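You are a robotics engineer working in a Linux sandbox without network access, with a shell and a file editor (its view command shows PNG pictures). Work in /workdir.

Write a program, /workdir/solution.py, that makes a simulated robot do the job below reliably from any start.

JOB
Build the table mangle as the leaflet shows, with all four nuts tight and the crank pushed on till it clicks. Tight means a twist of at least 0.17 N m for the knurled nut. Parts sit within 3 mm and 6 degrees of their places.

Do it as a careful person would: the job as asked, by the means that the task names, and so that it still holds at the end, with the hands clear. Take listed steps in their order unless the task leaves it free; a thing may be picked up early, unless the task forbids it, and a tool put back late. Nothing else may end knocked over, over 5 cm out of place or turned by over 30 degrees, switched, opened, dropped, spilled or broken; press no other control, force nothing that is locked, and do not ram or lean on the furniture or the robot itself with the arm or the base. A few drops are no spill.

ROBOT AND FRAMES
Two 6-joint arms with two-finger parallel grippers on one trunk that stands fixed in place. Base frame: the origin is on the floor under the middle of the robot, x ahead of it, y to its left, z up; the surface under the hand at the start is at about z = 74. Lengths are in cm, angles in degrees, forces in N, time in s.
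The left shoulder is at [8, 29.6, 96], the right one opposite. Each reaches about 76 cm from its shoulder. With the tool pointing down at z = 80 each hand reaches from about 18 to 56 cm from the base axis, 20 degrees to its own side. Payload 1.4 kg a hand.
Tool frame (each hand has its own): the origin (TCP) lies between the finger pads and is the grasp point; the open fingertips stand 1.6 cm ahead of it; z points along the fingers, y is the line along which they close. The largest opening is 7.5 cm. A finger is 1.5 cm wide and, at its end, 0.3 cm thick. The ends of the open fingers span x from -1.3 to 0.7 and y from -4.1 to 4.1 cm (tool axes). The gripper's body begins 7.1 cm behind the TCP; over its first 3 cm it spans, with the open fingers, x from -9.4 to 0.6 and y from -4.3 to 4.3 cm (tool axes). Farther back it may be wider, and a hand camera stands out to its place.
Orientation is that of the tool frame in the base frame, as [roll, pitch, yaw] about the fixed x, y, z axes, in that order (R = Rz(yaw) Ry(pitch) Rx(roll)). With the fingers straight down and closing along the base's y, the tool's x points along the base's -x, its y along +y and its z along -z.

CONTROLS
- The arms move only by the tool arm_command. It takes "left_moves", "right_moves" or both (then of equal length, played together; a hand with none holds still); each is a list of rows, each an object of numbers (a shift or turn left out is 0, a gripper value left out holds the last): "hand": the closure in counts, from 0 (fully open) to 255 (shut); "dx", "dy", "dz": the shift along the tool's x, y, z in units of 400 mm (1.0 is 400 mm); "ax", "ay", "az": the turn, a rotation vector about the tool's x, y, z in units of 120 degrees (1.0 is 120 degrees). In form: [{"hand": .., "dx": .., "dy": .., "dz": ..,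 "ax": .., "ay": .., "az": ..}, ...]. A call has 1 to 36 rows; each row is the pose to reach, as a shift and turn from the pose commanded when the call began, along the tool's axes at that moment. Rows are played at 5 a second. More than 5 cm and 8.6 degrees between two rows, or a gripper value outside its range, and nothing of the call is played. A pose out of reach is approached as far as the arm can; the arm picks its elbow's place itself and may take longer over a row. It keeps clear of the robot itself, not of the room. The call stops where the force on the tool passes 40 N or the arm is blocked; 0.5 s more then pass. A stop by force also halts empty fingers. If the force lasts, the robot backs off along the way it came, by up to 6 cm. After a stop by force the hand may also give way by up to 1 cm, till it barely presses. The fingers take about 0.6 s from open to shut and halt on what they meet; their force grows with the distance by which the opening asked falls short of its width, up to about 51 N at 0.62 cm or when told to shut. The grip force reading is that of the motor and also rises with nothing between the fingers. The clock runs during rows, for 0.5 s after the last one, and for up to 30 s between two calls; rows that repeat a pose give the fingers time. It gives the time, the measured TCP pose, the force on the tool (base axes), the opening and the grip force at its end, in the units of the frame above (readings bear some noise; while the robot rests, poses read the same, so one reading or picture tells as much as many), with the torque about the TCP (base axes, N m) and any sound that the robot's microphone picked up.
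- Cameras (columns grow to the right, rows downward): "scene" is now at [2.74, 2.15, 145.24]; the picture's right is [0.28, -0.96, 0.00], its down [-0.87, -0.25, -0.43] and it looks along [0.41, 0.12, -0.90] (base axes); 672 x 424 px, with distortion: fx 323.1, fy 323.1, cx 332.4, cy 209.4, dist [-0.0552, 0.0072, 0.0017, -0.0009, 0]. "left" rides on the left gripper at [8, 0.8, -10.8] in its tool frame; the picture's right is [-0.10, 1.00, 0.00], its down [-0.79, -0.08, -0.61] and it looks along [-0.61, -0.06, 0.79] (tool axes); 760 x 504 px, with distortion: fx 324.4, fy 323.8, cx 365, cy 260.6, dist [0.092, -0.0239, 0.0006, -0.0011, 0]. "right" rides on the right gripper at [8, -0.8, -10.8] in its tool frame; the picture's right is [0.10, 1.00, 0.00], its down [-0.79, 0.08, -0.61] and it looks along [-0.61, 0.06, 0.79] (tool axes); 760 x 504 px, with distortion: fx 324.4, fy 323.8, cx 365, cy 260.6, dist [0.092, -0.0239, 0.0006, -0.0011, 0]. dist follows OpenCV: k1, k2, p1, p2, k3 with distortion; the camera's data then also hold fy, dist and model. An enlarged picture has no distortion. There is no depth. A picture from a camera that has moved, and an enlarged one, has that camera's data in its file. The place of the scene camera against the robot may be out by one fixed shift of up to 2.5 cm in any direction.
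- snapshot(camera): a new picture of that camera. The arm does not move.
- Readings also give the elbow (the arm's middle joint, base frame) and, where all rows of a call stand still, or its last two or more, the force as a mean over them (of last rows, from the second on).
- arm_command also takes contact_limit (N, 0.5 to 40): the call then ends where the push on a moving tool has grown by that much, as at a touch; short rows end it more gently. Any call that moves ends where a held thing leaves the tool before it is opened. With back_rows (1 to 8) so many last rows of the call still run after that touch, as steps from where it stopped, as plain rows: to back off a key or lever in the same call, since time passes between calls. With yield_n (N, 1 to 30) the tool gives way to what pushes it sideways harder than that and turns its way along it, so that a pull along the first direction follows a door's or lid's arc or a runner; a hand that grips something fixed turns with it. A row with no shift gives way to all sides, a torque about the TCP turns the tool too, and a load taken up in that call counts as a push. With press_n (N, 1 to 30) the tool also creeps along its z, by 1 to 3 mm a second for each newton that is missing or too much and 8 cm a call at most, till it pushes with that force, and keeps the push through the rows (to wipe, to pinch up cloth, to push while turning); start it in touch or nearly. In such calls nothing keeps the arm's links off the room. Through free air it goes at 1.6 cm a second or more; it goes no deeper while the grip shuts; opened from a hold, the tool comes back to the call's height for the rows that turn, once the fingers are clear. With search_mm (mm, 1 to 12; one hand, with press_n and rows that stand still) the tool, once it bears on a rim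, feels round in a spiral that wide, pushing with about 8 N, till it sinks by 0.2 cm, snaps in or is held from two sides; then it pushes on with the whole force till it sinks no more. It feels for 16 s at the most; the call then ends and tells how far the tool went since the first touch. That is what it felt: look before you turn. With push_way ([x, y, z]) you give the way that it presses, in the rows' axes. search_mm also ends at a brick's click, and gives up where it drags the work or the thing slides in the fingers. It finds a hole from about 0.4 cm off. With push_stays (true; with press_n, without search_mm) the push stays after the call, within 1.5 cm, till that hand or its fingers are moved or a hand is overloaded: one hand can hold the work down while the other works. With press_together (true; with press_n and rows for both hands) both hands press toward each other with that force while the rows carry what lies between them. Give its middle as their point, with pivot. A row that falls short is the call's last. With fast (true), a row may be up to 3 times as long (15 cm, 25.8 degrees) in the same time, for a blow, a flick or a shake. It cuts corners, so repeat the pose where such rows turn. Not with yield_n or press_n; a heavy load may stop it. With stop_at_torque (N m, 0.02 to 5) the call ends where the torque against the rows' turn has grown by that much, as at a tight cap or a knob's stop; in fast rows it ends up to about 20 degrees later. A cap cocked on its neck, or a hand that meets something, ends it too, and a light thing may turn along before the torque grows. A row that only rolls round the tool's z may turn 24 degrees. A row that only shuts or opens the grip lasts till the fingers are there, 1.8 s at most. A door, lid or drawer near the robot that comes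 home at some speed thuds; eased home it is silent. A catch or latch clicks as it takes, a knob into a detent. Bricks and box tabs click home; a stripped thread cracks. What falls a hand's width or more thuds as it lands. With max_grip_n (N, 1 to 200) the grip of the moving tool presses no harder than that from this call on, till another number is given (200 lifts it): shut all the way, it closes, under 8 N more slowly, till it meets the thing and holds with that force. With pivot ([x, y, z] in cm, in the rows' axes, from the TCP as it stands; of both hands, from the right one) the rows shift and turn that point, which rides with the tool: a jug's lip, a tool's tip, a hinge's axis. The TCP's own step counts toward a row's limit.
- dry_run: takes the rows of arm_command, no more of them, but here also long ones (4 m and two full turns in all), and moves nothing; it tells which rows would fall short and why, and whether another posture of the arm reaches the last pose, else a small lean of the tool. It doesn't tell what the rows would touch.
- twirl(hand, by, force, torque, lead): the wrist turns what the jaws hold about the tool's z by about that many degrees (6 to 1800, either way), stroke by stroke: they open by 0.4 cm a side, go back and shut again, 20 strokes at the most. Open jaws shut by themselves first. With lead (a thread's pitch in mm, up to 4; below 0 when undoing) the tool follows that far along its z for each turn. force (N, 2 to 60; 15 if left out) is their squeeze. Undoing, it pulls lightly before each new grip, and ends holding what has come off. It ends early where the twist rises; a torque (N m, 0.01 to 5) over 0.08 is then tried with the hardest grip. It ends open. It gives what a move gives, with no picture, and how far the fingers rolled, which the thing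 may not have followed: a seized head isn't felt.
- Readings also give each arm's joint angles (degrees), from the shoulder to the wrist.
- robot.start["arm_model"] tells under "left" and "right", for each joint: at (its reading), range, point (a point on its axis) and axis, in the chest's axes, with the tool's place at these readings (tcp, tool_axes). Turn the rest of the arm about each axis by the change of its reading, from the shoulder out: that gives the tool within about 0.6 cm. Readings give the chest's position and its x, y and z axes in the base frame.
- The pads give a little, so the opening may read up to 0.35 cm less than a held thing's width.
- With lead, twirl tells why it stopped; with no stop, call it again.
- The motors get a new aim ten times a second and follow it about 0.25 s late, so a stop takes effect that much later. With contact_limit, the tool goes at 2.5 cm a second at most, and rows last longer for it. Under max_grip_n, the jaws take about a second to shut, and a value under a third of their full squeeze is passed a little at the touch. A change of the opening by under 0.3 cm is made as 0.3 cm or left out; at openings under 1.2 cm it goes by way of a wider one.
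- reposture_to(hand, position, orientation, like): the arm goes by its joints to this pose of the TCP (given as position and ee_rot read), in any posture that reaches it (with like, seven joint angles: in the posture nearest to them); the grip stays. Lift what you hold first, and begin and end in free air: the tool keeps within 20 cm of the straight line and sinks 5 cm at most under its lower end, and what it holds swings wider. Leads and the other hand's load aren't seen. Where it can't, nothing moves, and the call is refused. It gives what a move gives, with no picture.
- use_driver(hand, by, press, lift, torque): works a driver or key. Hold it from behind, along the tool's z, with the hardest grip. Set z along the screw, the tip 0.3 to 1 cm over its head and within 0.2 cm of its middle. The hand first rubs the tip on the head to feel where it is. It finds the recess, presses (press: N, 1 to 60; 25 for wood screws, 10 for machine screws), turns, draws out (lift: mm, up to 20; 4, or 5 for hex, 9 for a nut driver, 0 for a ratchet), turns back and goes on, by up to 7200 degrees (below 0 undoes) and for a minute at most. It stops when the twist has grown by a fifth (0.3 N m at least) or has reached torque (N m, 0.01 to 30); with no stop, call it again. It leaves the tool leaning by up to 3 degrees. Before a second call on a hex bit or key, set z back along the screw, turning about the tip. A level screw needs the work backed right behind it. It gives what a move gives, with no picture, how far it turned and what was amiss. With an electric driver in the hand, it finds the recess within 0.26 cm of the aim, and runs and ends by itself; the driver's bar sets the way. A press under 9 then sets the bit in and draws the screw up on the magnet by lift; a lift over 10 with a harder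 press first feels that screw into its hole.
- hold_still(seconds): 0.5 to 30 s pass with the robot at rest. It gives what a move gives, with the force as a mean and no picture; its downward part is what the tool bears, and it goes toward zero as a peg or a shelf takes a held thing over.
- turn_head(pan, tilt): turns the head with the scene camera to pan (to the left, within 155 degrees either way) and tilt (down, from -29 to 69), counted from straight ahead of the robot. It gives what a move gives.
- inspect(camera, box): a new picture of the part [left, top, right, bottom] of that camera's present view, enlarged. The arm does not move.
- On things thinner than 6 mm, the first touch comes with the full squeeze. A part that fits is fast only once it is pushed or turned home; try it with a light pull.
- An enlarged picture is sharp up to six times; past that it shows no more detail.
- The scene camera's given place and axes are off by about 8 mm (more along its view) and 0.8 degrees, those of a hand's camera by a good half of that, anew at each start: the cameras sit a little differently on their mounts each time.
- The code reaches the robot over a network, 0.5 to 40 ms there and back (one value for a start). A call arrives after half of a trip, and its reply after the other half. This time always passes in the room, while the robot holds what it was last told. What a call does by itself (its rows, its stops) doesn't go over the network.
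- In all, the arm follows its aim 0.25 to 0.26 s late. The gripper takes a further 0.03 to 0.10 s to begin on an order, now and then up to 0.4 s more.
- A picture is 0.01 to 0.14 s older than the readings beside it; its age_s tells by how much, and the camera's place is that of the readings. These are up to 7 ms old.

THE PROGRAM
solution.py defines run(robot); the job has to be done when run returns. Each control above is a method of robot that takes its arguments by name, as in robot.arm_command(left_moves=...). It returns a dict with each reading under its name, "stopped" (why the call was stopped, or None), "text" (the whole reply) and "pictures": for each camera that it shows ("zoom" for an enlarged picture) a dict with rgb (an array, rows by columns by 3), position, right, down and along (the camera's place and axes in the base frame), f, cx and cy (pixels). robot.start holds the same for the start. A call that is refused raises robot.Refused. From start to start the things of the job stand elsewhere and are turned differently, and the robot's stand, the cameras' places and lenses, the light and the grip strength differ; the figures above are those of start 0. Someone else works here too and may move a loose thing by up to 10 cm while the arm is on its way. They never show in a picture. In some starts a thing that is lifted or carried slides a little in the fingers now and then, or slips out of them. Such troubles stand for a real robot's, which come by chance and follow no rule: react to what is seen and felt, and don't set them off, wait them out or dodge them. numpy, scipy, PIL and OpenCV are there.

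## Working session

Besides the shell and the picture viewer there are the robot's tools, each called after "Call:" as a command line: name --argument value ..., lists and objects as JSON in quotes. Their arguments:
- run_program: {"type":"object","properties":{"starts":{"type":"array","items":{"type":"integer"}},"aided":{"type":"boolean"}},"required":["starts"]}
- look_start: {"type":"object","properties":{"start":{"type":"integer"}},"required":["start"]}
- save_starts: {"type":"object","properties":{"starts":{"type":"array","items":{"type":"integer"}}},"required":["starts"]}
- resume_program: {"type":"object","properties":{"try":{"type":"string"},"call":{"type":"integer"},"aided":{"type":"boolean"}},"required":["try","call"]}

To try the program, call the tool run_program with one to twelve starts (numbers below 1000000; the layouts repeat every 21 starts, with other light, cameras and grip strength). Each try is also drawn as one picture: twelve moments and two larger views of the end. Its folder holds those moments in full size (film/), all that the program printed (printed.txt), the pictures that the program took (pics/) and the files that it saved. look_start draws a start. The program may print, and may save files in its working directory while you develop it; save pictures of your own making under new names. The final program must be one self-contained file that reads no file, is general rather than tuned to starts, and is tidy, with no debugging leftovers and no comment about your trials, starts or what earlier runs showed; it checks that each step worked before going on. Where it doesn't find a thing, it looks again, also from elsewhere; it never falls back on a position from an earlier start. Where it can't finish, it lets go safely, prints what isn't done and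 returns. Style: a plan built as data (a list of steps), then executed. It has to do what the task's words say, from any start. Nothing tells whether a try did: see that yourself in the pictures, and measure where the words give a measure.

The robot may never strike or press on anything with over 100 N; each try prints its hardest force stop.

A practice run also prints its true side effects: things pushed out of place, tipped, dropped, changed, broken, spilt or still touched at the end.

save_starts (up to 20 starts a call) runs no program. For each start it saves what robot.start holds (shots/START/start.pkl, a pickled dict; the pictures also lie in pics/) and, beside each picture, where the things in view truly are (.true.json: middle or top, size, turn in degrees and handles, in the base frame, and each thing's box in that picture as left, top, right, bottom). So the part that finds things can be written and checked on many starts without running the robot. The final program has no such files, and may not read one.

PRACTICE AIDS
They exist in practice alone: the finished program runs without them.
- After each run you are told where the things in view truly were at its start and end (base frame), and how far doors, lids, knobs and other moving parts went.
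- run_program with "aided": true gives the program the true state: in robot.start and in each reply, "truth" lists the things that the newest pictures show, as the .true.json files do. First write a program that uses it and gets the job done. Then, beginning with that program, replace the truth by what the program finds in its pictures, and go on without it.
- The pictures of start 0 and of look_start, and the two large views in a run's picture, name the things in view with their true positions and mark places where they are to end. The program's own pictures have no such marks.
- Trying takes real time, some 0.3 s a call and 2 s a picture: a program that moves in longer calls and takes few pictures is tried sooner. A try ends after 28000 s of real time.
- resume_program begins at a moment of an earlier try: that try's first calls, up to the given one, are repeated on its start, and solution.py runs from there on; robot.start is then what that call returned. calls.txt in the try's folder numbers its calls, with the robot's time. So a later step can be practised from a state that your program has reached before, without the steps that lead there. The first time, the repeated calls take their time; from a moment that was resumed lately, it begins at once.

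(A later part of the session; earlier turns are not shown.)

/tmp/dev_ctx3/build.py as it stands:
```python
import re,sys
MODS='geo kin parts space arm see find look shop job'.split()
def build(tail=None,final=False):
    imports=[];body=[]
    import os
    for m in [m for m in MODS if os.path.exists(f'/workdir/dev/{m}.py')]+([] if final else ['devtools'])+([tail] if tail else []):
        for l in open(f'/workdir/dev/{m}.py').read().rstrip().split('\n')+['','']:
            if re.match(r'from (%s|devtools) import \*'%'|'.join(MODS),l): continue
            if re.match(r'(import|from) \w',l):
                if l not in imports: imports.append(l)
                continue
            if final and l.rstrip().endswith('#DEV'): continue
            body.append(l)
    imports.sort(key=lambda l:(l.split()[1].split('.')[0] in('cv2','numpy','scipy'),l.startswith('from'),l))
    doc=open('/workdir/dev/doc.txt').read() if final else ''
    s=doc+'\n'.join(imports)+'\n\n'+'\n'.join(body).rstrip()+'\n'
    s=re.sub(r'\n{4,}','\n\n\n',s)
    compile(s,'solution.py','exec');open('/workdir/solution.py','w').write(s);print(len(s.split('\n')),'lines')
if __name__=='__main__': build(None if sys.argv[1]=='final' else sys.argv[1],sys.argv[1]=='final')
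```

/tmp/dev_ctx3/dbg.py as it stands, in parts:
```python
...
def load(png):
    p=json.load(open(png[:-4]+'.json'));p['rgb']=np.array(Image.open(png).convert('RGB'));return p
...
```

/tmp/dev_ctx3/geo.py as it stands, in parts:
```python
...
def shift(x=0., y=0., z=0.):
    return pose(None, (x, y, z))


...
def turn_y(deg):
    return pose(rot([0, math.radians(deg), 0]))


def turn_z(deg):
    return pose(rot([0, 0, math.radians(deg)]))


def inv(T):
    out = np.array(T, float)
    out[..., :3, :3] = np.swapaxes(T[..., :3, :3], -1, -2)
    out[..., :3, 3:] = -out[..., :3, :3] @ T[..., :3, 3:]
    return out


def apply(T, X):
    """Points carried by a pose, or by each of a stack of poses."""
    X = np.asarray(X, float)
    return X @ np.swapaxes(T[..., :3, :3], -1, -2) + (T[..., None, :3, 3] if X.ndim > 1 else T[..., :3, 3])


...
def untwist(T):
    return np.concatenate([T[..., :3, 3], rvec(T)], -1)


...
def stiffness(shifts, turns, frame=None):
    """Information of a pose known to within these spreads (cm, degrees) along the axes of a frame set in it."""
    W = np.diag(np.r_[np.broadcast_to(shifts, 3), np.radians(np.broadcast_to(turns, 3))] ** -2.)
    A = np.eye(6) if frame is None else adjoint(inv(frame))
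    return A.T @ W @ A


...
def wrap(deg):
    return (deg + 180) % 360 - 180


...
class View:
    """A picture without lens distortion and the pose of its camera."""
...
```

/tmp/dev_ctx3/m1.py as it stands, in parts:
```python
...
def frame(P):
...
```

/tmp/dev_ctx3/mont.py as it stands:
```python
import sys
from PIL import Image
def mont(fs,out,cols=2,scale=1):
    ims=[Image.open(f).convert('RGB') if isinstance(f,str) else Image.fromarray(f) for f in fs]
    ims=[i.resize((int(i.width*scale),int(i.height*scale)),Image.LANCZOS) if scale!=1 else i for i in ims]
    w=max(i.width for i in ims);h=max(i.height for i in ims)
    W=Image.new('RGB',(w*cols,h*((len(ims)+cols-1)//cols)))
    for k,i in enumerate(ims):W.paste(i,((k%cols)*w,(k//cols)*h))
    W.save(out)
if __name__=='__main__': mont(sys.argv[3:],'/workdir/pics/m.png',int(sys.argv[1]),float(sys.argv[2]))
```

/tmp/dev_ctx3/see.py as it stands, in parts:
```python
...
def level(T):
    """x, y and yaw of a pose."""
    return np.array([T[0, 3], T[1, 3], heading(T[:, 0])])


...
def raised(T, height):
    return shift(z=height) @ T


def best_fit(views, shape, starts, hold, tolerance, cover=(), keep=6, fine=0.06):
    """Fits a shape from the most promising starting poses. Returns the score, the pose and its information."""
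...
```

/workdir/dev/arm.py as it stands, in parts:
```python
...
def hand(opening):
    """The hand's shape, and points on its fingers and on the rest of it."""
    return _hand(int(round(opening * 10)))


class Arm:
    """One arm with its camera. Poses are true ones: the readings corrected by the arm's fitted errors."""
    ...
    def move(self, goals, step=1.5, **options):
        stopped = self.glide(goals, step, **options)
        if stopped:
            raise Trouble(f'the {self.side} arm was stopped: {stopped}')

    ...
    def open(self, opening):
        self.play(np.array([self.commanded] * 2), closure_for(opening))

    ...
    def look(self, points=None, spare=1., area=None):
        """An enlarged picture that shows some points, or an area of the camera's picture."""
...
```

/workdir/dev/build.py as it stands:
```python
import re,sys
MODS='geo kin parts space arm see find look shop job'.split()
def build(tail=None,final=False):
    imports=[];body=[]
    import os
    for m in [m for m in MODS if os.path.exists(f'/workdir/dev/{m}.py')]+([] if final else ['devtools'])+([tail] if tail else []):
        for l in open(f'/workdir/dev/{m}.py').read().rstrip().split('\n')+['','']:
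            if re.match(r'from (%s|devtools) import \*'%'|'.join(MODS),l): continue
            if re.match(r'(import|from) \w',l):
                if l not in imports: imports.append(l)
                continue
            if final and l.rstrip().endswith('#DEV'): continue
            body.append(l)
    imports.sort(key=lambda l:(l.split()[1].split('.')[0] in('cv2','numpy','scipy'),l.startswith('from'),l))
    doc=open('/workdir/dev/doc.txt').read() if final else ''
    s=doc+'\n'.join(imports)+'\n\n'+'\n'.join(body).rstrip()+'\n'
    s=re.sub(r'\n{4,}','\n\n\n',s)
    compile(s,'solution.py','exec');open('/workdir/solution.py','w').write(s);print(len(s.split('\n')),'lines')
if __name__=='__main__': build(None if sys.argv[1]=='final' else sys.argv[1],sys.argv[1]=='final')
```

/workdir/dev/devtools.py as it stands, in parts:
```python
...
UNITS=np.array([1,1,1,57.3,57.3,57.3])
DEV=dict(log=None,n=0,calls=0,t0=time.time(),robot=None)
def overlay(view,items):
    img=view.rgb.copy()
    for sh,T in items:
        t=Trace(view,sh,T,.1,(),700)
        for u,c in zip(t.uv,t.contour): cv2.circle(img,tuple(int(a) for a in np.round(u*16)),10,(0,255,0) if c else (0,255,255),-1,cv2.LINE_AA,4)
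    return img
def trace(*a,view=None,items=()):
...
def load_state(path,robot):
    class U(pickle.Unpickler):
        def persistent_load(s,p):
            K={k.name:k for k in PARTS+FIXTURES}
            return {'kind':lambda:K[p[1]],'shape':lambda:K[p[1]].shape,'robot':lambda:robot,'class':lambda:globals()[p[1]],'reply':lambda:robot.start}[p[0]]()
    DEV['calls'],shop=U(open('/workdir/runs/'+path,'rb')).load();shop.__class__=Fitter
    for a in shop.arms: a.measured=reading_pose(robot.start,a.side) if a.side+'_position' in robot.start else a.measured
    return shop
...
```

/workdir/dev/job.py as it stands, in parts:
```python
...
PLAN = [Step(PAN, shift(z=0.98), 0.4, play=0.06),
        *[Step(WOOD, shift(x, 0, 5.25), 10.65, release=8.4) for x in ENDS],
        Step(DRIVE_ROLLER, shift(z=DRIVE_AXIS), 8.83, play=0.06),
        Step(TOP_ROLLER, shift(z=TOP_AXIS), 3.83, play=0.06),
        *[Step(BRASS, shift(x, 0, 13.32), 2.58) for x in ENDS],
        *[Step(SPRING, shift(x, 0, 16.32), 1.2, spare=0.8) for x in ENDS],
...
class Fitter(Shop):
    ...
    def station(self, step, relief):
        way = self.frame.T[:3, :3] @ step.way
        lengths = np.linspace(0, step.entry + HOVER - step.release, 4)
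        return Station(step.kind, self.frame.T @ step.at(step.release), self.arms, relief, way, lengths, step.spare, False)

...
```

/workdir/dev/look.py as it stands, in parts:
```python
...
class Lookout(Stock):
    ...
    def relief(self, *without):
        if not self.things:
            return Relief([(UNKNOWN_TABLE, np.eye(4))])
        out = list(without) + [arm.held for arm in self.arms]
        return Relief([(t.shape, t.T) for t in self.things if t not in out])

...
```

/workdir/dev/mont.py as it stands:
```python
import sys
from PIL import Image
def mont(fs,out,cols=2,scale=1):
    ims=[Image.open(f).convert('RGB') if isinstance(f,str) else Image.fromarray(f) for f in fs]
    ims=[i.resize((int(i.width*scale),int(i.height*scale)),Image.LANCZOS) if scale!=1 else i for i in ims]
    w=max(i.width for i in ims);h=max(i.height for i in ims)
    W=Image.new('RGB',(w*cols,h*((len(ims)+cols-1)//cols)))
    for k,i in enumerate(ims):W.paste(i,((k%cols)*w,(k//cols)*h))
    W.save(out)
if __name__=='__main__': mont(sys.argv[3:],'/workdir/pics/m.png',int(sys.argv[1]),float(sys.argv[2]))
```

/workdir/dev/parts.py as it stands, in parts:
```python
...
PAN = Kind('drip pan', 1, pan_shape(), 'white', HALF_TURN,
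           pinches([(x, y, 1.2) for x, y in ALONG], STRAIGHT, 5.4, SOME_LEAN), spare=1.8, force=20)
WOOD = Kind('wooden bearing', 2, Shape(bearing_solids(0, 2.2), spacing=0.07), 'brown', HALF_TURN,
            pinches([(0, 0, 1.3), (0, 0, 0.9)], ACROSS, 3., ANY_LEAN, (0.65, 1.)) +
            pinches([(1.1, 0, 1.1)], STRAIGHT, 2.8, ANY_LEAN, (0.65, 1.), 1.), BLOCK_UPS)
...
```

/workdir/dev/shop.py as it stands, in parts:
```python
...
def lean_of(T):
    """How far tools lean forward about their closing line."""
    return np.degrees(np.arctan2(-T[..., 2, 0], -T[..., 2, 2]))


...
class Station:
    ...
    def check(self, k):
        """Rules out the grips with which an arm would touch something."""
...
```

```bash
cd /workdir; cut -c1-200 $(ls -d runs/*|tail -1)/log.txt | grep -v -e ' large ' -e ' sight '
```

```text
c14 map frame leaflet top rail drive roller top roller cradle feed board feed board peg board drip pan crank #1
c63 [-0.00 0.23 -0.20 2.33 1.16 1.94 0.14 0.61 0.40 0.04 0.03 0.02 -0.24 0.01 -0.12 -0.27 0.22 -0.13 -0.24]
c63 [0.92 0.08 0.05 -0.75 1.49 -2.81 0.32 0.71 0.60 -0.33 0.16 0.01 -0.48 0.24 -0.36 -0.36 -0.22 0.13 -0.06]
c90 small knu 0.74 knu 0.73 woo 0.68 knu 0.67 knu 0.64 bra 0.62 woo 0.61 bra 0.51 spr 0.49 spr 0.42 spr 0.16 spr 0.13 spr 0.11 spr 0.09 spr 0.07 spr 0.00
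c90 missing #18
c90 map errors 0.8 1.8 1.2 1.3 1.2 0.6 0.9 0.8 0.6 1.0 1.1 0.8 1.1 1.0 1.0 0.9 [0.93 -0.07 0.02]
c91 STATE map t=194 real=203
c91 legs drip pan 2 11.53 left leans 25.16 25.00 [33.85 79.41 75.01] [30.00 74.00 74.00]
c94 refine drip pan 0.36 [0.06 1.47 -0.23] 4.18 #19
c94 confirm drip pan 0.60
c96 refine drip pan 0.37 [0.13 -0.17 0.25] 1.72 #20
c100 gripped drip pan 5.47 20.60 [-0.10 0.39 -0.10 -0.81 -0.72 0.28]
c103 held drip pan 0.39 [0.57 -0.00 0.37 0.15 1.38 0.11] #21
c106 legs drip pan 1 1.13 left leans 5.00 4.68 [30.00 74.00 75.00] [44.36 33.46 74.95]
c108 refine drip pan 0.53 [-0.85 0.09 0.08] 0.51 #22
c108 confirm drip pan 0.75
c110 refine drip pan 0.55 [-0.05 0.01 0.09] 0.29 #23
c114 gripped drip pan 5.47 20.30 [0.00 0.08 0.05 -0.42 -0.21 0.06]
c118 frame 0.95 [-0.13 0.08 0.35 -0.07 0.09 -0.14] #24
c119 side 0.64 [0.12 -0.08 -0.38 0.17 -0.04 0.16]
c119 held drip pan 0.47 [0.01 0.02 -0.18 0.20 -0.66 -0.07] #25
c119 align drip pan 1.20 [-0.29 0.10 -0.36 -0.25 -0.70 0.11] lag [0.17 0.00 0.11 -0.01 0.07 0.09]
c123 frame 0.95 [0.01 0.03 -0.05 0.01 -0.07 -0.03] #26
c124 side 0.64 [0.13 -0.14 -0.35 0.10 0.00 0.18]
c124 held drip pan 0.56 [0.03 0.00 -0.13 0.30 -0.13 0.07] #27
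c124 align drip pan 0.35 [-0.13 0.03 -0.02 -0.12 0.47 0.14] lag [0.08 -0.03 0.04 0.12 -0.63 -0.09]
c128 frame 0.95 [0.02 0.01 0.00 -0.06 0.02 0.09] #28
c129 side 0.64 [0.09 -0.13 -0.33 0.17 -0.01 0.09]
c129 held drip pan 0.57 [0.03 -0.00 -0.12 0.36 0.01 0.08] #29
c129 align drip pan 0.35 [-0.00 0.16 0.11 0.16 0.17 -0.21] lag [0.07 0.01 0.06 -0.21 0.11 -0.15]
c133 frame 0.95 [0.01 -0.01 0.03 -0.01 -0.00 -0.03] #30
c134 side 0.64 [0.08 -0.13 -0.36 0.16 0.02 0.11]
c134 held drip pan 0.57 [0.07 -0.00 -0.12 0.43 -0.02 0.09] #31
c134 align drip pan 0.35 [-0.08 0.05 -0.01 0.07 -0.01 -0.05] lag [-0.01 -0.08 0.16 0.12 -0.28 -0.03]
c138 frame 0.95 [0.05 -0.00 -0.01 -0.02 0.01 0.16] #32
c139 side 0.64 [0.03 -0.12 -0.35 0.19 -0.00 -0.05]
c139 held drip pan 0.56 [0.05 -0.00 -0.12 0.46 -0.13 0.10] #33
c139 align drip pan 0.35 [-0.02 0.06 0.07 0.06 -0.63 0.13] lag [0.04 -0.03 0.09 0.07 -0.35 -0.09]
c143 frame 0.94 [-0.01 -0.02 0.00 0.03 0.02 -0.05] #34
c144 side 0.64 [0.04 -0.10 -0.34 0.12 -0.02 0.01]
c144 held drip pan 0.57 [0.07 -0.00 -0.12 0.51 -0.10 0.09] #35
c144 align drip pan 0.35 [-0.15 -0.13 -0.11 0.10 -0.02 0.12] lag [0.02 -0.10 0.15 0.11 -0.26 0.01]
c148 frame 0.95 [-0.06 0.01 0.00 0.02 0.08 -0.19] #36
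c149 side 0.64 [0.10 -0.10 -0.34 0.12 -0.09 0.17]
c149 held drip pan 0.57 [0.12 -0.00 -0.12 0.54 -0.16 0.10] #37
c149 align drip pan 0.35 [-0.15 -0.06 -0.01 0.00 -0.04 0.16] lag [0.06 -0.07 0.02 -0.01 0.03 0.08]
c153 lower 0.00 [-0.00 0.03 0.19 0.24 -0.03 -0.16] [0.10 -0.10 3.00]
c156 frame 0.91 [0.10 0.00 0.02 0.00 -0.29 0.24] #38
c157 side 0.64 [0.02 -0.11 -0.38 0.13 0.13 0.02]
c157 fitted drip pan 0.57 [0.11 0.05 0.25 0.75 -1.88 -0.23] #39
c158 STATE 0 t=274 real=314
c158 legs wooden bearing 2 22.78 right leans -30.71 60.00 [26.53 -18.64 75.03] [35.45 -18.95 75.40]
c161 confirm wooden bearing wooden bearing 0.74 0.29
c161 refine wooden bearing 0.78 [-0.02 0.00 -0.10] 1.00 #40
c163 refine wooden bearing 0.79 [-0.04 0.05 0.11] 0.32 #41
c167 gripped wooden bearing 2.89 50.70 [0.08 0.02 -0.00 -0.10 0.54 0.07]
c170 held wooden bearing 0.83 [-0.03 0.02 0.08 -0.29 0.11 -0.43] #42
c173 legs wooden bearing 1 7.89 left leans -30.00 59.60 [36.00 -18.00 75.40] [44.63 45.93 88.08]
c177 confirm wooden bearing wooden bearing 0.82 1.11
c177 refine wooden bearing 0.81 [0.01 -0.00 -0.04] 3.19 #43
c179 refine wooden bearing 0.71 [-0.13 -0.05 0.03] 1.31 #44
c182 gripped wooden bearing 2.93 51.10 [0.09 -0.08 -0.07 0.18 0.20 0.01]
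c187 frame 0.66 [-0.09 0.30 -0.36 0.09 0.17 -0.23] #45
c187 held wooden bearing 0.66 [-0.04 0.01 0.02 -0.32 1.73 -0.16] #46
c187 align wooden bearing 1.20 [-0.06 -0.02 0.29 -1.83 -0.08 0.85] lag [0.12 0.02 -0.08 -0.10 -0.01 -0.36]
c191 frame 0.78 [0.07 0.07 0.07 -0.02 0.10 0.08] #47
c191 held wooden bearing 0.73 [-0.05 0.01 0.03 -0.60 1.74 -0.40] #48
c191 align wooden bearing 0.35 [0.09 0.04 -0.16 0.06 -0.05 0.11] lag [0.21 0.02 -0.03 0.18 0.23 -0.12]
c195 frame 0.80 [0.06 0.02 -0.02 0.11 -0.17 0.25] #49
c195 held wooden bearing 0.76 [-0.05 0.01 0.04 -0.92 1.78 -0.53] #50
c195 align wooden bearing 0.35 [-0.03 -0.05 -0.13 0.00 -0.29 0.34] lag [0.22 0.06 0.03 -0.04 0.36 -0.46]
c199 frame 0.79 [-0.06 0.06 -0.02 0.13 0.10 -0.41] #51
c199 held wooden bearing 0.75 [-0.03 0.00 0.01 -0.74 1.80 -0.46] #52
c199 align wooden bearing 0.35 [-0.09 -0.12 0.02 0.20 0.13 0.27] lag [0.20 0.08 0.03 -0.10 0.20 -0.06]
c203 frame 0.81 [0.00 0.02 -0.01 0.12 -0.03 0.08] #53
c203 held wooden bearing 0.77 [-0.05 0.01 0.04 -0.96 1.80 -0.55] #54
c203 align wooden bearing 0.35 [-0.03 0.02 -0.07 0.15 -0.30 0.29] lag [0.18 0.05 0.01 -0.09 0.05 -0.33]
c204 lower 10.13 [-0.06 0.38 0.59 1.03 0.59 -0.27] [-1.90 -1.40 1.10]
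c205 lower 9.27 [-0.18 0.87 1.37 2.78 1.34 -0.68] [-3.20 -0.80 5.70]
c206 lower 8.40 [-0.22 1.20 2.12 4.29 1.73 -1.19] [-5.70 -1.00 10.50]
c210 frame 0.70 [-0.11 0.17 0.05 0.14 0.05 -0.55] #55
c211 side 0.64 [0.15 -0.73 -0.08 -0.37 -0.05 0.77]
c211 fitted wooden bearing 0.39 [0.04 -0.17 10.46 2.65 0.24 0.32] #56
c212 STATE 1 t=358 real=434
c212 legs wooden bearing 3 35.97 left leans 29.59 30.00 [62.67 18.31 75.04] [27.00 76.00 76.20]
c214 confirm wooden bearing wooden bearing 0.61 0.51
c214 refine wooden bearing 0.66 [0.11 0.03 -0.11] 0.99 #57
c216 refine wooden bearing 0.68 [-0.02 0.26 0.13] 0.43 #58
c219 gripped wooden bearing 2.70 50.50 [0.08 0.05 0.03 0.01 0.01 0.04]
c223 held wooden bearing 0.58 [-0.29 -0.01 -0.02 0.11 -0.28 -0.09] #59
c226 legs wooden bearing 2 23.74 left leans -30.00 60.00 [27.00 76.00 75.10] [21.00 59.90 75.40]
c228 confirm wooden bearing wooden bearing 0.75 0.25
c228 refine wooden bearing 0.77 [-0.01 0.02 -0.01] 1.28 #60
c230 refine wooden bearing 0.77 [0.03 0.08 0.04] 0.49 #61
c234 gripped wooden bearing 2.89 50.80 [0.11 0.12 -0.12 -0.29 0.50 0.07]
c238 held wooden bearing 0.85 [0.11 -0.02 0.19 0.02 2.62 -0.04] #62
c241 legs wooden bearing 1 9.16 left leans -15.00 74.03 [21.00 61.00 75.40] [43.37 20.67 87.66]
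c243 confirm wooden bearing
c243 Traceback (most recent call last):
  File "solution.py", line 2113, in run
    try: f(robot)
         ~^^^^^^^
  File "solution.py", line 2132, in run
    shop.fit(step);save_state(shop,str(i))
    ~~~~~~~~^^^^^^
  File "solution.py", line 2027, in fit
    arm, width, station, T = self.bring(thing, [self.station(step, self.relief(thing))])
                             ~~~~~~~~~~^^^^^^^^^^^^^^^^^^^^^^^^^^^^^^^^^^^^^^^^^^^^^^^^^
  File "solution.py", line 1905, in bring
    self.take(arm, thing, grip, width)
    ~~~~~~~~~^^^^^^^^^^^^^^^^^^^^^^^^^
  File "solution.py", line 1821, in take
    self.confirm(arm, thing)
    ~~~~~~~~~~~~^^^^^^^^^^^^
  File "solution.py", line 1808, in confirm
    raise Trouble(f'the {kind.name} is no longer where it was')
<run_path>.Trouble: the wooden bearing is no longer where it was

c243 END real=502
```

```bash
cd /workdir/dev; rm -f ../pics/m.png; d=../runs/016_start8/dbg; python3 mont.py 3 .7 $d/037.jpg $d/039.jpg $d/046.jpg $d/054.jpg $d/055.jpg $d/056.jpg; python3 -c "
from PIL import Image;print(Image.open('../pics/m.png').size)"
```

```text
(1596, 706)
```

View /workdir/pics/m.png

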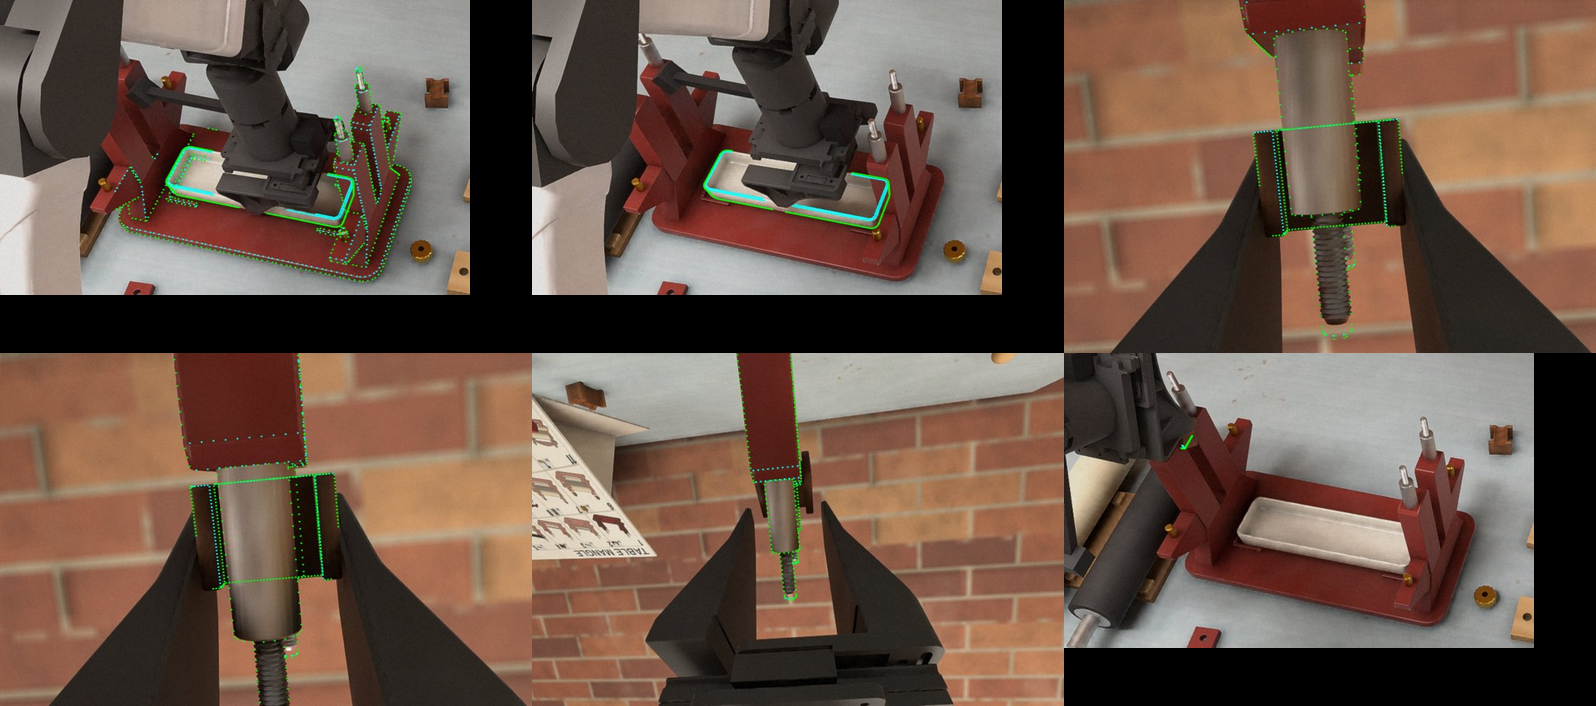

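```bash
cd /workdir/dev; ls ../runs/016_start8/film; cat > q1.py <<'E'
from devtools import *
class R: start={}
S=load_state('016_start8/state_0.pkl',R())
F=S.frame;print(level(F.T),F.T[2,3])
for i in (1,2):
  st=PLAN[i];s=S.station(st,S.relief())
  pre=s.costs.copy();s.check(0)
  for t in range(2):
    for g in range(len(WOOD.grips)):
        T=s.T@WOOD.turns[t]@WOOD.grips[g]
        if np.isfinite(pre[0,t,g]) and WOOD.costs[g]<.9 and WOOD.widths[g]==3 and abs(lean_of(T))<50: print(i,t,g,'%.0f'%lean_of(T),'%.2f %.2f'%(pre[0,t,g],s.costs[0,t,g]),T[:3,3])
E
python3 q1.py; rm -f ../pics/m.png; python3 - <<'E'
from PIL import Image
import sys;sys.path.insert(0,'.')
from mont import mont
import numpy as np
d='../runs/016_start8/dbg/'
a=Image.open(d+'039.jpg').crop((200,170,580,380)).resize((760,420));b=Image.open(d+'056.jpg').crop((200,170,580,380)).resize((760,420))
mont([np.array(a),np.array(b),d+'038.jpg',d+'036.jpg'],'../pics/m.png',2)
E
```

```text
00_0s.png
01_33s.png
02_67s.png
03_87s.png
04_107s.png
05_152s.png
06_171s.png
07_213s.png
08_252s.png
09_298s.png
10_370s.png
11_416s.png
[44.25 33.44 88.69] 74.32648186195028
1 1 22 -0 1.24 inf [44.59 45.91 90.03]
1 1 23 -0 1.67 2.47 [44.6  45.91 90.38]
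1 1 24 15 0.40 inf [44.43 45.92 89.99]
1 1 25 15 0.60 inf [44.34 45.92 90.33]
1 1 26 30 1.47 inf [44.27 45.92 89.92]
1 1 27 30 1.67 inf [44.1  45.92 90.22]
1 1 28 45 3.25 inf [44.15 45.93 89.8 ]
1 1 29 45 3.45 inf [43.9  45.93 90.05]
1 1 70 -0 1.14 inf [44.59 45.92 89.63]
1 1 71 -0 1.56 inf [44.59 45.91 89.98]
1 1 72 15 0.55 inf [44.42 45.92 89.59]
1 1 73 15 0.75 inf [44.34 45.92 89.93]
1 1 74 30 1.62 inf [44.27 45.93 89.52]
1 1 75 30 1.82 inf [44.1  45.93 89.82]
1 1 76 45 3.40 inf [44.14 45.93 89.4 ]
1 1 77 45 3.60 inf [43.9  45.93 89.65]
2 1 22 -0 0.06 inf [44.02 20.72 89.83]
2 1 23 -0 0.36 1.16 [44.02 20.72 90.18]
2 1 24 15 0.40 inf [43.85 20.73 89.79]
2 1 25 15 0.60 inf [43.76 20.72 90.13]
2 1 26 30 1.47 inf [43.7  20.73 89.72]
2 1 27 30 1.67 inf [43.52 20.73 90.02]
2 1 28 45 3.25 inf [43.57 20.73 89.6 ]
2 1 29 45 3.45 inf [43.32 20.74 89.85]
2 1 70 -0 0.21 inf [44.01 20.72 89.43]
2 1 71 -0 0.41 inf [44.02 20.72 89.78]
2 1 72 15 0.55 inf [43.85 20.73 89.39]
2 1 73 15 0.75 inf [43.76 20.73 89.73]
2 1 74 30 1.62 inf [43.69 20.73 89.32]
2 1 75 30 1.82 inf [43.52 20.73 89.62]
2 1 76 45 3.40 inf [43.57 20.74 89.2 ]
2 1 77 45 3.60 inf [43.32 20.74 89.45]
```

View /workdir/pics/m.png

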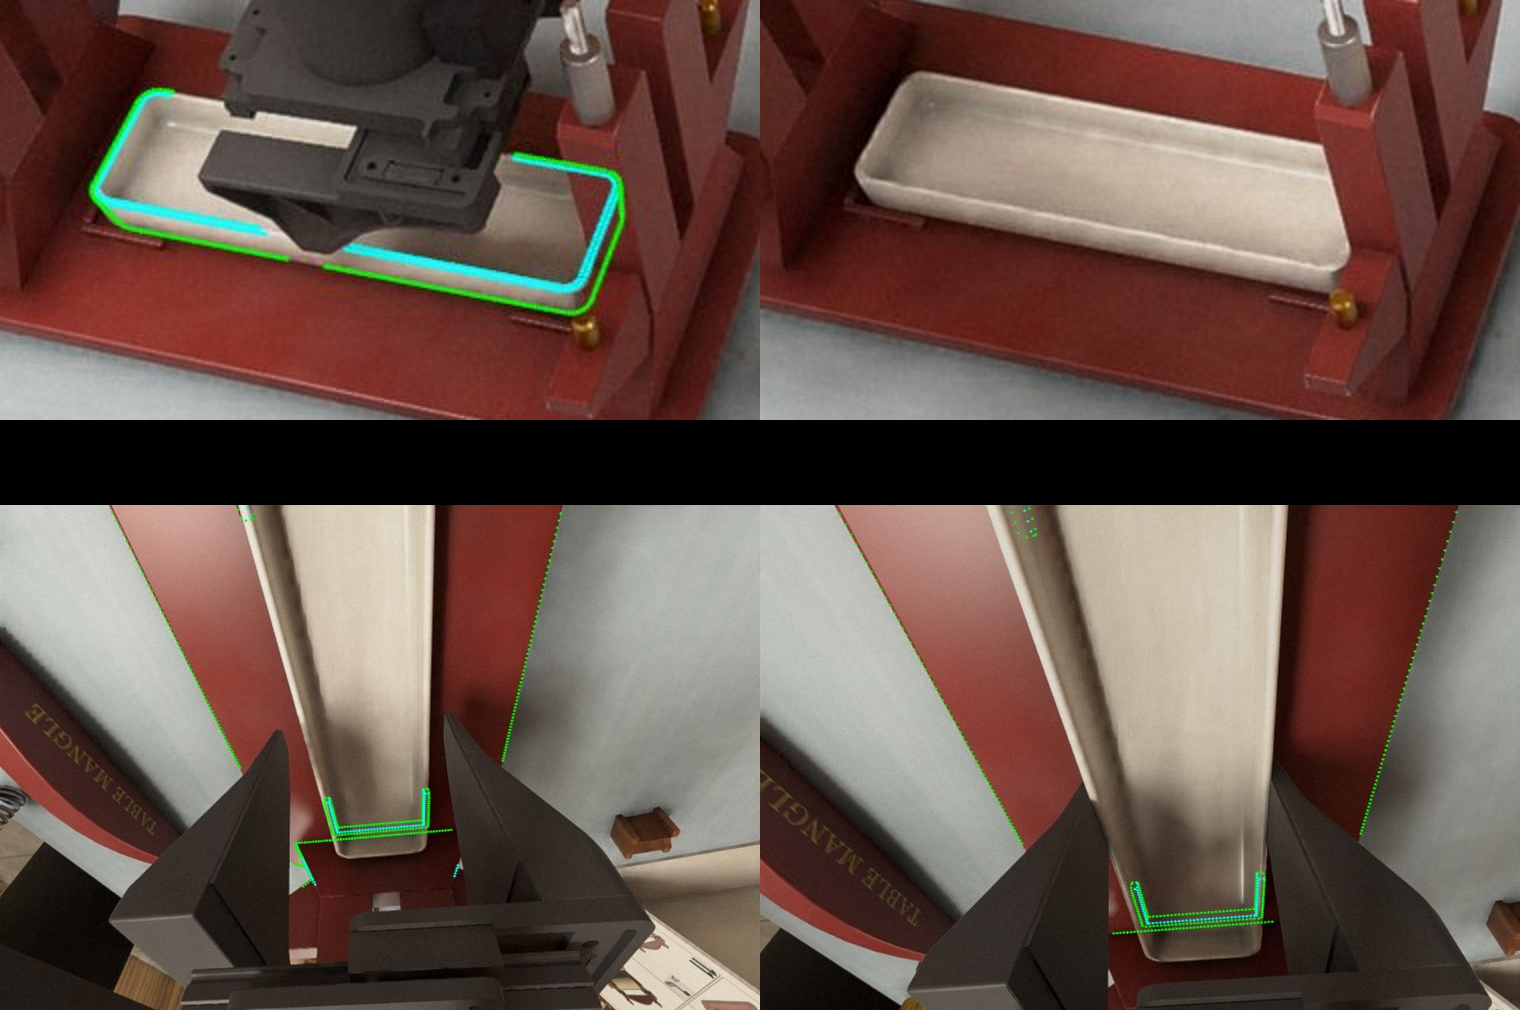

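```bash
cd /workdir/dev; cat >> devtools.py <<'E'
def dbg_view(run,n):
    import glob
    d=glob.glob('/workdir/runs/%03d_*'%run)[0];m=pickle.load(open(d+'/dbg/%03d.pkl'%n,'rb'))
    js=[(f,json.load(open(f))) for f in sorted(glob.glob(d+'/pics/*_zoom.json'))]
    ref=cv2.imread(d+'/dbg/%03d.jpg'%n).astype(float)
    c=[(np.abs(cv2.imread(f[:-4]+'png')-ref).mean(),f,j) for f,j in js if abs(j['f']-m['f'])<.6 and abs(j['cx']-m['c'][0])<.6 and abs(j['cy']-m['c'][1])<.6]
    _,f,j=min(c,key=lambda x:x[0]);v=View(dict(j,rgb=cv2.imread(f[:-4]+'png')[...,::-1]),m['T'])
    v.tool,v.items,v.width,v.file=m['tool'],m['items'],m['width'],f
    if v.tool is not None: v.cover=[(hand(v.width)[0],v.tool,.12)]
    return v
E
cat > q2.py <<'E'
from devtools import *
from mont import mont
class R: start={}
S=load_state('016_start8/state_1.pkl',R());F=S.frame
v=dbg_view(16,56);print(v.file)
st=[F.T@shift(a,0,1+h)@turn_y(t) for a in(-.3,0,.3) for h in(0,.4,.8) for t in(-4,-2,0,2,4)]
sc,T,_=best_fit([v],PAN.shape,st,stiffness(.5,4),.15,[(F.shape,F.T,0)],12,.04);print(sc,untwist(inv(F.T)@T)*UNITS)
im=overlay(v,[(PAN.shape,T),(F.shape,F.T)])
from PIL import Image
a=Image.open('../runs/016_start8/film.png');print(a.size)
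b=cv2.resize(im[150:400,180:620],None,fx=2,fy=2,interpolation=cv2.INTER_CUBIC)
mont([b,np.array(a.convert('RGB'))[-520:,:]],'../pics/m.png',1)
print([ (t['name'],t['size']) for t in json.load(open('../shots/8/pics/000_scene.true.json')) if 'pan' in t['name']] if 0 else open(glob.glob('../shots/8/pics/*scene.true.json')[0]).read()[:900] if 0 else '')
E
rm -f ../pics/m.png; python3 q2.py; python3 - <<'E'
import json,glob
f=glob.glob('/workdir/shots/8/**/*scene*.true.json',recursive=True)[0];d=json.load(open(f));d=d if isinstance(d,list) else list(d.values())[0]
print([t for t in d if 'pan' in str(t)][:1])
E
```

```text
/workdir/runs/016_start8/pics/242_zoom.json
0.6437434889518047 [-0.35  0.14  1.54 -0.63 -0.69  1.13]
(1280, 1000)
Traceback (most recent call last):
  File "<stdin>", line 3, in <module>
TypeError: 'float' object is not iterable
```

View /workdir/pics/m.png

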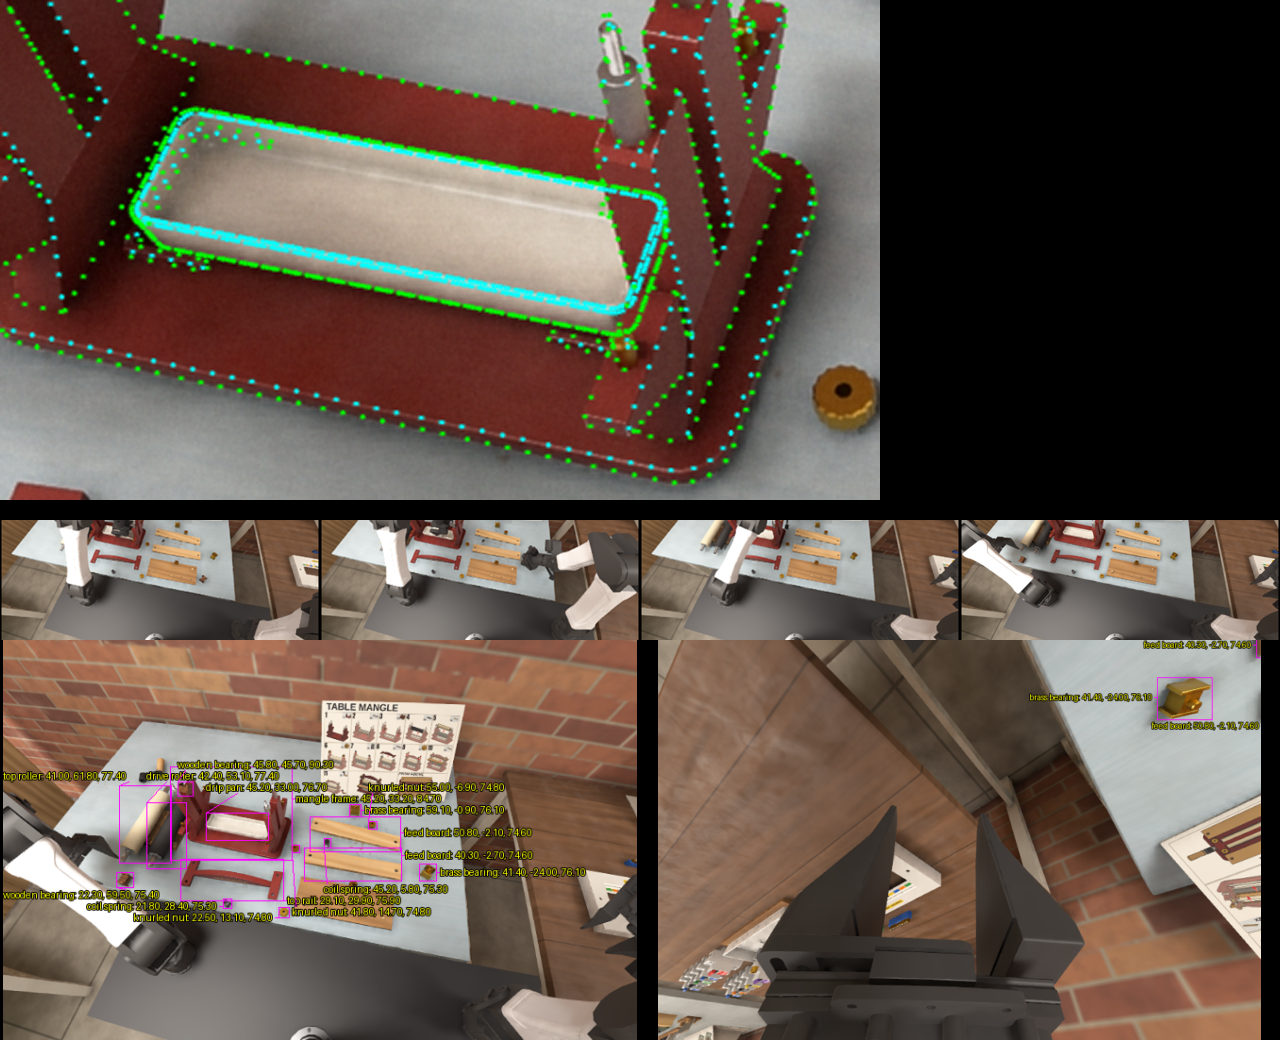

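```bash
cd /workdir/dev; cat >> devtools.py <<'E'
def truth(robot,*names):
    r=robot.snapshot(camera='scene');t=r['truth'];F=[x for x in t if x['name']=='mangle frame'][0];c=np.array(F['centre'])-(0,0,10.7)
    yaw=F['yaw'] if 'shop' not in DEV or abs(wrap(F['yaw']-level(DEV['shop'].frame.T)[2]))<90 else F['yaw']+180
    for x in t:
        if any(n in x['name'] for n in names):
            p=apply(turn_z(-yaw),np.array(x['centre'])-c)
            if abs(p[1])<11 and abs(p[0])<26: trace('  TRUE',x['name'],p,wrap(x['yaw']-yaw),{k:v for k,v in x.items() if k not in('name','centre','yaw','box','boxes')})
E
cat > e5.py <<'E'
from devtools import *
@guarded
def run(robot):
    robot.start['pictures']={**robot.start.get('pictures',{}),**robot.snapshot(camera='left')['pictures'],**robot.snapshot(camera='right')['pictures']}
    r=robot.hold_still(seconds=.5);robot.start.update({k:v for k,v in r.items() if k!='pictures'})
    L,R=Arm(robot,'left'),Arm(robot,'right');L.other,R.other=R,L
    truth(robot,'pan')
    for k in range(5):
        L.move([raised(L.aim,-.3)]*2,.3);trace(L.T[:3,3],np.array(L['wrist_force']));truth(robot,'pan')
    L.open(6.4);truth(robot,'pan');L.move(raised(L.aim,5));truth(robot,'pan')
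    L.look(area=[0,0,760,504])
E
python3 build.py e5; sed -n 148,156p ../runs/016_start8/calls.txt
```

```text
2146 lines
148 263.8 s inspect
149 264.0 s inspect
150 266.1 s arm_command
151 267.0 s arm_command
152 267.9 s arm_command
153 269.2 s arm_command
154 270.3 s arm_command
155 271.4 s arm_command
156 271.4 s inspect
```

Call:
resume_program --try "016_start8" --call 149 --aided true

```text
start 8: the program ran to its end; ended at 272 s after 19 calls; force stops 0; side effects: none; picture: runs/017_start8/film.png
truly, at the start (base frame, cm): mangle frame middle [45.2, 33.2, 84.7], turned -92.0 degrees; drip pan middle [35.7, 79.3, 75.0], turned -73.0 degrees; drive roller middle [42.4, 53.1, 77.4], turned 90.0 degrees; top roller middle [41.0, 61.8, 77.4], turned -90.0 degrees; wooden bearing middle [63.8, 18.1, 75.1], turned -170.0 degrees; brass bearing middle [41.4, -24.0, 76.1], turned 152.0 degrees; coil spring middle [45.2, 5.8, 75.3], turned 93.0 degrees; feed board middle [40.3, -2.7, 74.6], turned -90.0 degrees; wooden bearing middle [27.1, -18.4, 75.1], turned -32.0 degrees; brass bearing middle [59.1, -0.9, 76.1], turned -85.0 degrees; coil spring middle [21.8, 28.4, 75.3], turned -90.0 degrees; feed board middle [50.8, -2.1, 74.6], turned -95.0 degrees; top rail middle [29.1, 29.9, 75.9], turned -87.0 degrees; knurled nut middle [55.0, -6.9, 74.8], turned 68.0 degrees; knurled nut middle [41.8, 14.7, 74.8], turned -166.0 degrees; knurled nut middle [22.5, 13.1, 74.8], turned 1.0 degrees
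truly, at the end (base frame, cm): mangle frame middle [45.2, 33.2, 84.7], turned -92.0 degrees; drip pan middle [45.2, 33.1, 76.4], turned 88.0 degrees; drive roller middle [42.4, 53.1, 77.4], turned 90.0 degrees; top roller middle [41.0, 61.8, 77.4], turned -90.0 degrees; wooden bearing middle [63.8, 18.1, 75.1], turned -170.0 degrees; brass bearing middle [41.4, -24.0, 76.1], turned 152.0 degrees; coil spring middle [45.2, 5.8, 75.3], turned 93.0 degrees; feed board middle [40.3, -2.7, 74.6], turned -90.0 degrees; wooden bearing middle [27.1, -18.4, 75.1], turned -32.0 degrees; brass bearing middle [59.1, -0.9, 76.1], turned -85.0 degrees; coil spring middle [21.8, 28.4, 75.3], turned -90.0 degrees; feed board middle [50.8, -2.1, 74.6], turned -95.0 degrees; top rail middle [29.1, 29.9, 75.9], turned -87.0 degrees; knurled nut middle [55.0, -6.9, 74.8], turned 68.0 degrees; knurled nut middle [41.8, 14.7, 74.8], turned -166.0 degrees; knurled nut middle [22.5, 13.1, 74.8], turned 1.0 degrees
```

```bash
cd /workdir; cut -c1-200 $(ls -d runs/*|tail -1)/log.txt | grep -v -e ' large ' -e ' sight '
```

```text
c4   TRUE drip pan [0.10 -0.10 3.20] -180.00 {'size': [20.0, 5.5, 2.0], 'tilt': 1, 'foot_top_z': [76.1, 78.3]}
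c5 [44.91 33.26 77.67] [-1.60 0.10 -1.20]
c6   TRUE drip pan [0.10 -0.10 2.90] -180.00 {'size': [20.0, 5.5, 2.0], 'tilt': 1, 'foot_top_z': [75.8, 78.0]}
c7 [44.94 33.27 77.45] [-0.60 0.50 0.30]
c8   TRUE drip pan [0.10 0.00 2.70] -180.00 {'size': [20.0, 5.5, 2.0], 'tilt': 1, 'foot_top_z': [75.6, 77.8]}
c9 [44.93 33.29 77.25] [-0.90 0.60 1.80]
c10   TRUE drip pan [0.10 0.00 2.50] -180.00 {'size': [20.0, 5.5, 2.0], 'tilt': 1, 'foot_top_z': [75.4, 77.6]}
c11 [44.92 33.30 77.12] [0.10 -0.40 8.00]
c12   TRUE drip pan [0.10 0.00 2.40] -180.00 {'size': [20.0, 5.5, 2.0], 'tilt': 1, 'foot_top_z': [75.4, 77.5]}
c13 [44.91 33.37 77.00] [-0.80 -1.70 13.70]
c14   TRUE drip pan [0.10 0.00 2.40] -180.00 {'size': [20.0, 5.5, 2.0], 'tilt': 0, 'foot_top_z': [75.4, 77.4]}
c16   TRUE drip pan [0.10 0.00 2.40] -180.00 {'size': [20.0, 5.5, 2.0], 'tilt': 0, 'foot_top_z': [75.4, 77.4]}
c18   TRUE drip pan [0.10 0.00 2.40] -180.00 {'size': [20.0, 5.5, 2.0], 'tilt': 0, 'foot_top_z': [75.4, 77.4]}
c19 END real=230
```

```bash
cd /workdir/dev; cat dbg.py; rm -f ../pics/m.png; d=../runs/016_start8/dbg; python3 mont.py 2 1 $d/002.jpg $d/003.jpg $d/012.jpg $d/016.jpg
```

```text
from geo import *
import json,pickle,glob,os
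from PIL import Image
from mont import mont
np.set_printoptions(precision=3,suppress=True,linewidth=170)
def load(png):
    p=json.load(open(png[:-4]+'.json'));p['rgb']=np.array(Image.open(png).convert('RGB'));return p
def draw(v,items,scale=1,img=None,col=(0,255,0),cover=()):
    img=cv2.resize(v.rgb,None,fx=scale,fy=scale,interpolation=cv2.INTER_CUBIC) if img is None else img
    for sh,T in items:
        t=Trace(v,sh,T,0.1,cover,5000)
        for u,c in zip(t.uv,t.contour):
            cv2.circle(img,tuple(np.round(((u+.5)*scale-.5)*16).astype(int)),12,col if c else (0,255,255),-1,cv2.LINE_AA,4)
    return img
def pnp(v,X,uv,T0):
    from scipy.optimize import least_squares
    f=lambda d:(v.project(apply(T0@twist(d),X))-np.array(uv,float)).ravel()
    r=least_squares(lambda d:np.r_[f(d),d*[1,1,1,10,10,10]*0.3],np.zeros(6));return T0@twist(r.x)
def fit_dims(make,P,free,views,Ts,reaches=(.3,.2,.1,.06),cover=None,spacing=.2,pw=3.,verbose=True,posew=None):
    """make(P)->(solids,wires); views[i] sees shape at Ts[i] (all poses free)"""
    P=dict(P);P0=dict(P);Ts=list(Ts);n=len(free);T0=list(Ts)
    for reach in reaches:
        sh=Shape(*make(P),spacing=spacing)
        D=[]
        for k in free:
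            Q=dict(P);Q[k]+=0.01;D.append((Shape(*make(Q),layout=sh.layout).points-sh.points)/0.01)
        D=np.array(D).reshape(n,len(sh.points),3)
        tr=[Trace(v,sh,T,reach,cover[i] if cover else (),1500) for i,(v,T) in enumerate(zip(views,Ts))]
        d=np.zeros(n)
        for width in (.6,.45,.35,.25,.2,.2):
            N=n+6*len(views);H=np.eye(N)*1.;g=np.zeros(N)
            H[:n,:n]=np.eye(n)*pw*10;g[:n]=pw*10*np.array([P0[k]-P[k] for k in free])-pw*10*d
            for i,t in enumerate(tr):
                sl=slice(n+6*i,n+6*i+6)
                if posew is not None: H[sl,sl]+=np.diag(posew);g[sl]+=posew*untwist(inv(Ts[i])@T0[i])
                if t.n<5: continue
                M=inv(t.view.T)@Ts[i];pts=t.points+np.tensordot(d,D[:,t.index],1)
                o,Y=t.offsets(M,pts);s=max(1,width*reach*t.scale);r,w=t.match(o,s);w=w/s**2*(.3+.7*t.contour)
                Jp=t.jacobian(M,Y);Jd=np.einsum('kij,ij->ik',D[:,t.index],Jp[:,:3])
                J=np.c_[Jd,Jp];ix=np.r_[np.arange(n),n+6*i+np.arange(6)]
                H[np.ix_(ix,ix)]+=J.T@(J*w[:,None]);g[ix]+=J.T@(w*r)
            x=np.linalg.solve(H,g);d+=x[:n]
            Ts=[T@twist(x[n+6*i:n+6*i+6]) for i,T in enumerate(Ts)]
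        for k,e in zip(free,d):P[k]+=e
    sd=np.sqrt(np.diag(np.linalg.inv(H)))[:n]
    if verbose: print(' '.join(f'{k}={P[k]:.3f}({s:.3f})' for k,s in zip(free,sd)))
    return P,Ts
def fit_dims2(make,P,free,obs,Ts,reaches,posew,spacing=.15,pw=30.,contour_only=False,centre=None):
    """obs: (view, variant, group, filter); Ts[group]"""
    P=dict(P);P0=dict(P);Ts=list(Ts);n=len(free);T0=list(centre or Ts)
    for reach in reaches:
        SH={}
        for var in set(o[1] for o in obs):
            sh=Shape(*make(P,var),spacing=spacing);D=[]
            for k in free:
                Q=dict(P);Q[k]+=0.01;D.append((Shape(*make(Q,var),layout=sh.layout).points-sh.points)/0.01)
            SH[var]=sh,np.array(D).reshape(n,len(sh.points),3)
        tr=[Trace(v,SH[var][0],Ts[g],reach,(),1500) for v,var,g,_ in obs]
        d=np.zeros(n)
        for width in (.6,.45,.35,.25,.2,.2):
            N=n+6*len(Ts);H=np.eye(N)*.01;g=np.zeros(N)
            H[:n,:n]=np.eye(n)*pw;g[:n]=pw*np.array([P0[k]-P[k] for k in free])-pw*d
            for i in range(len(Ts)):
                sl=slice(n+6*i,n+6*i+6);H[sl,sl]+=posew[i];g[sl]+=posew[i]@untwist(inv(Ts[i])@T0[i])
            for t,(v,var,i,flt) in zip(tr,obs):
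                if t.n<5: continue
                D=SH[var][1]
                M=inv(t.view.T)@Ts[i];pts=t.points+np.tensordot(d,D[:,t.index],1)
                o,Y=t.offsets(M,pts);s=max(1,width*reach*t.scale);r,w=t.match(o,s);w=w/s**2*(t.contour if contour_only else .3+.7*t.contour)*flt(t.points)
                Jp=t.jacobian(M,Y);Jd=np.einsum('kij,ij->ik',D[:,t.index],Jp[:,:3])
                J=np.c_[Jd,Jp];ix=np.r_[np.arange(n),n+6*i+np.arange(6)]
                H[np.ix_(ix,ix)]+=J.T@(J*w[:,None]);g[ix]+=J.T@(w*r)
            x=np.linalg.solve(H,g);d+=x[:n]
            Ts=[T@twist(x[n+6*i:n+6*i+6]) for i,T in enumerate(Ts)]
        for k,e in zip(free,d):P[k]+=e
    sd=np.sqrt(np.diag(np.linalg.inv(H)))[:n]
    print(' '.join(f'{k}={P[k]:.3f}({s:.3f})' for k,s in zip(free,sd)))
    return P,Ts
def adjoint(T):
    R,p=T[:3,:3],T[:3,3];K=np.array([[0,-p[2],p[1]],[p[2],0,-p[0]],[-p[1],p[0],0]])
    return np.block([[R,K@R],[np.zeros((3,3)),R]])
```

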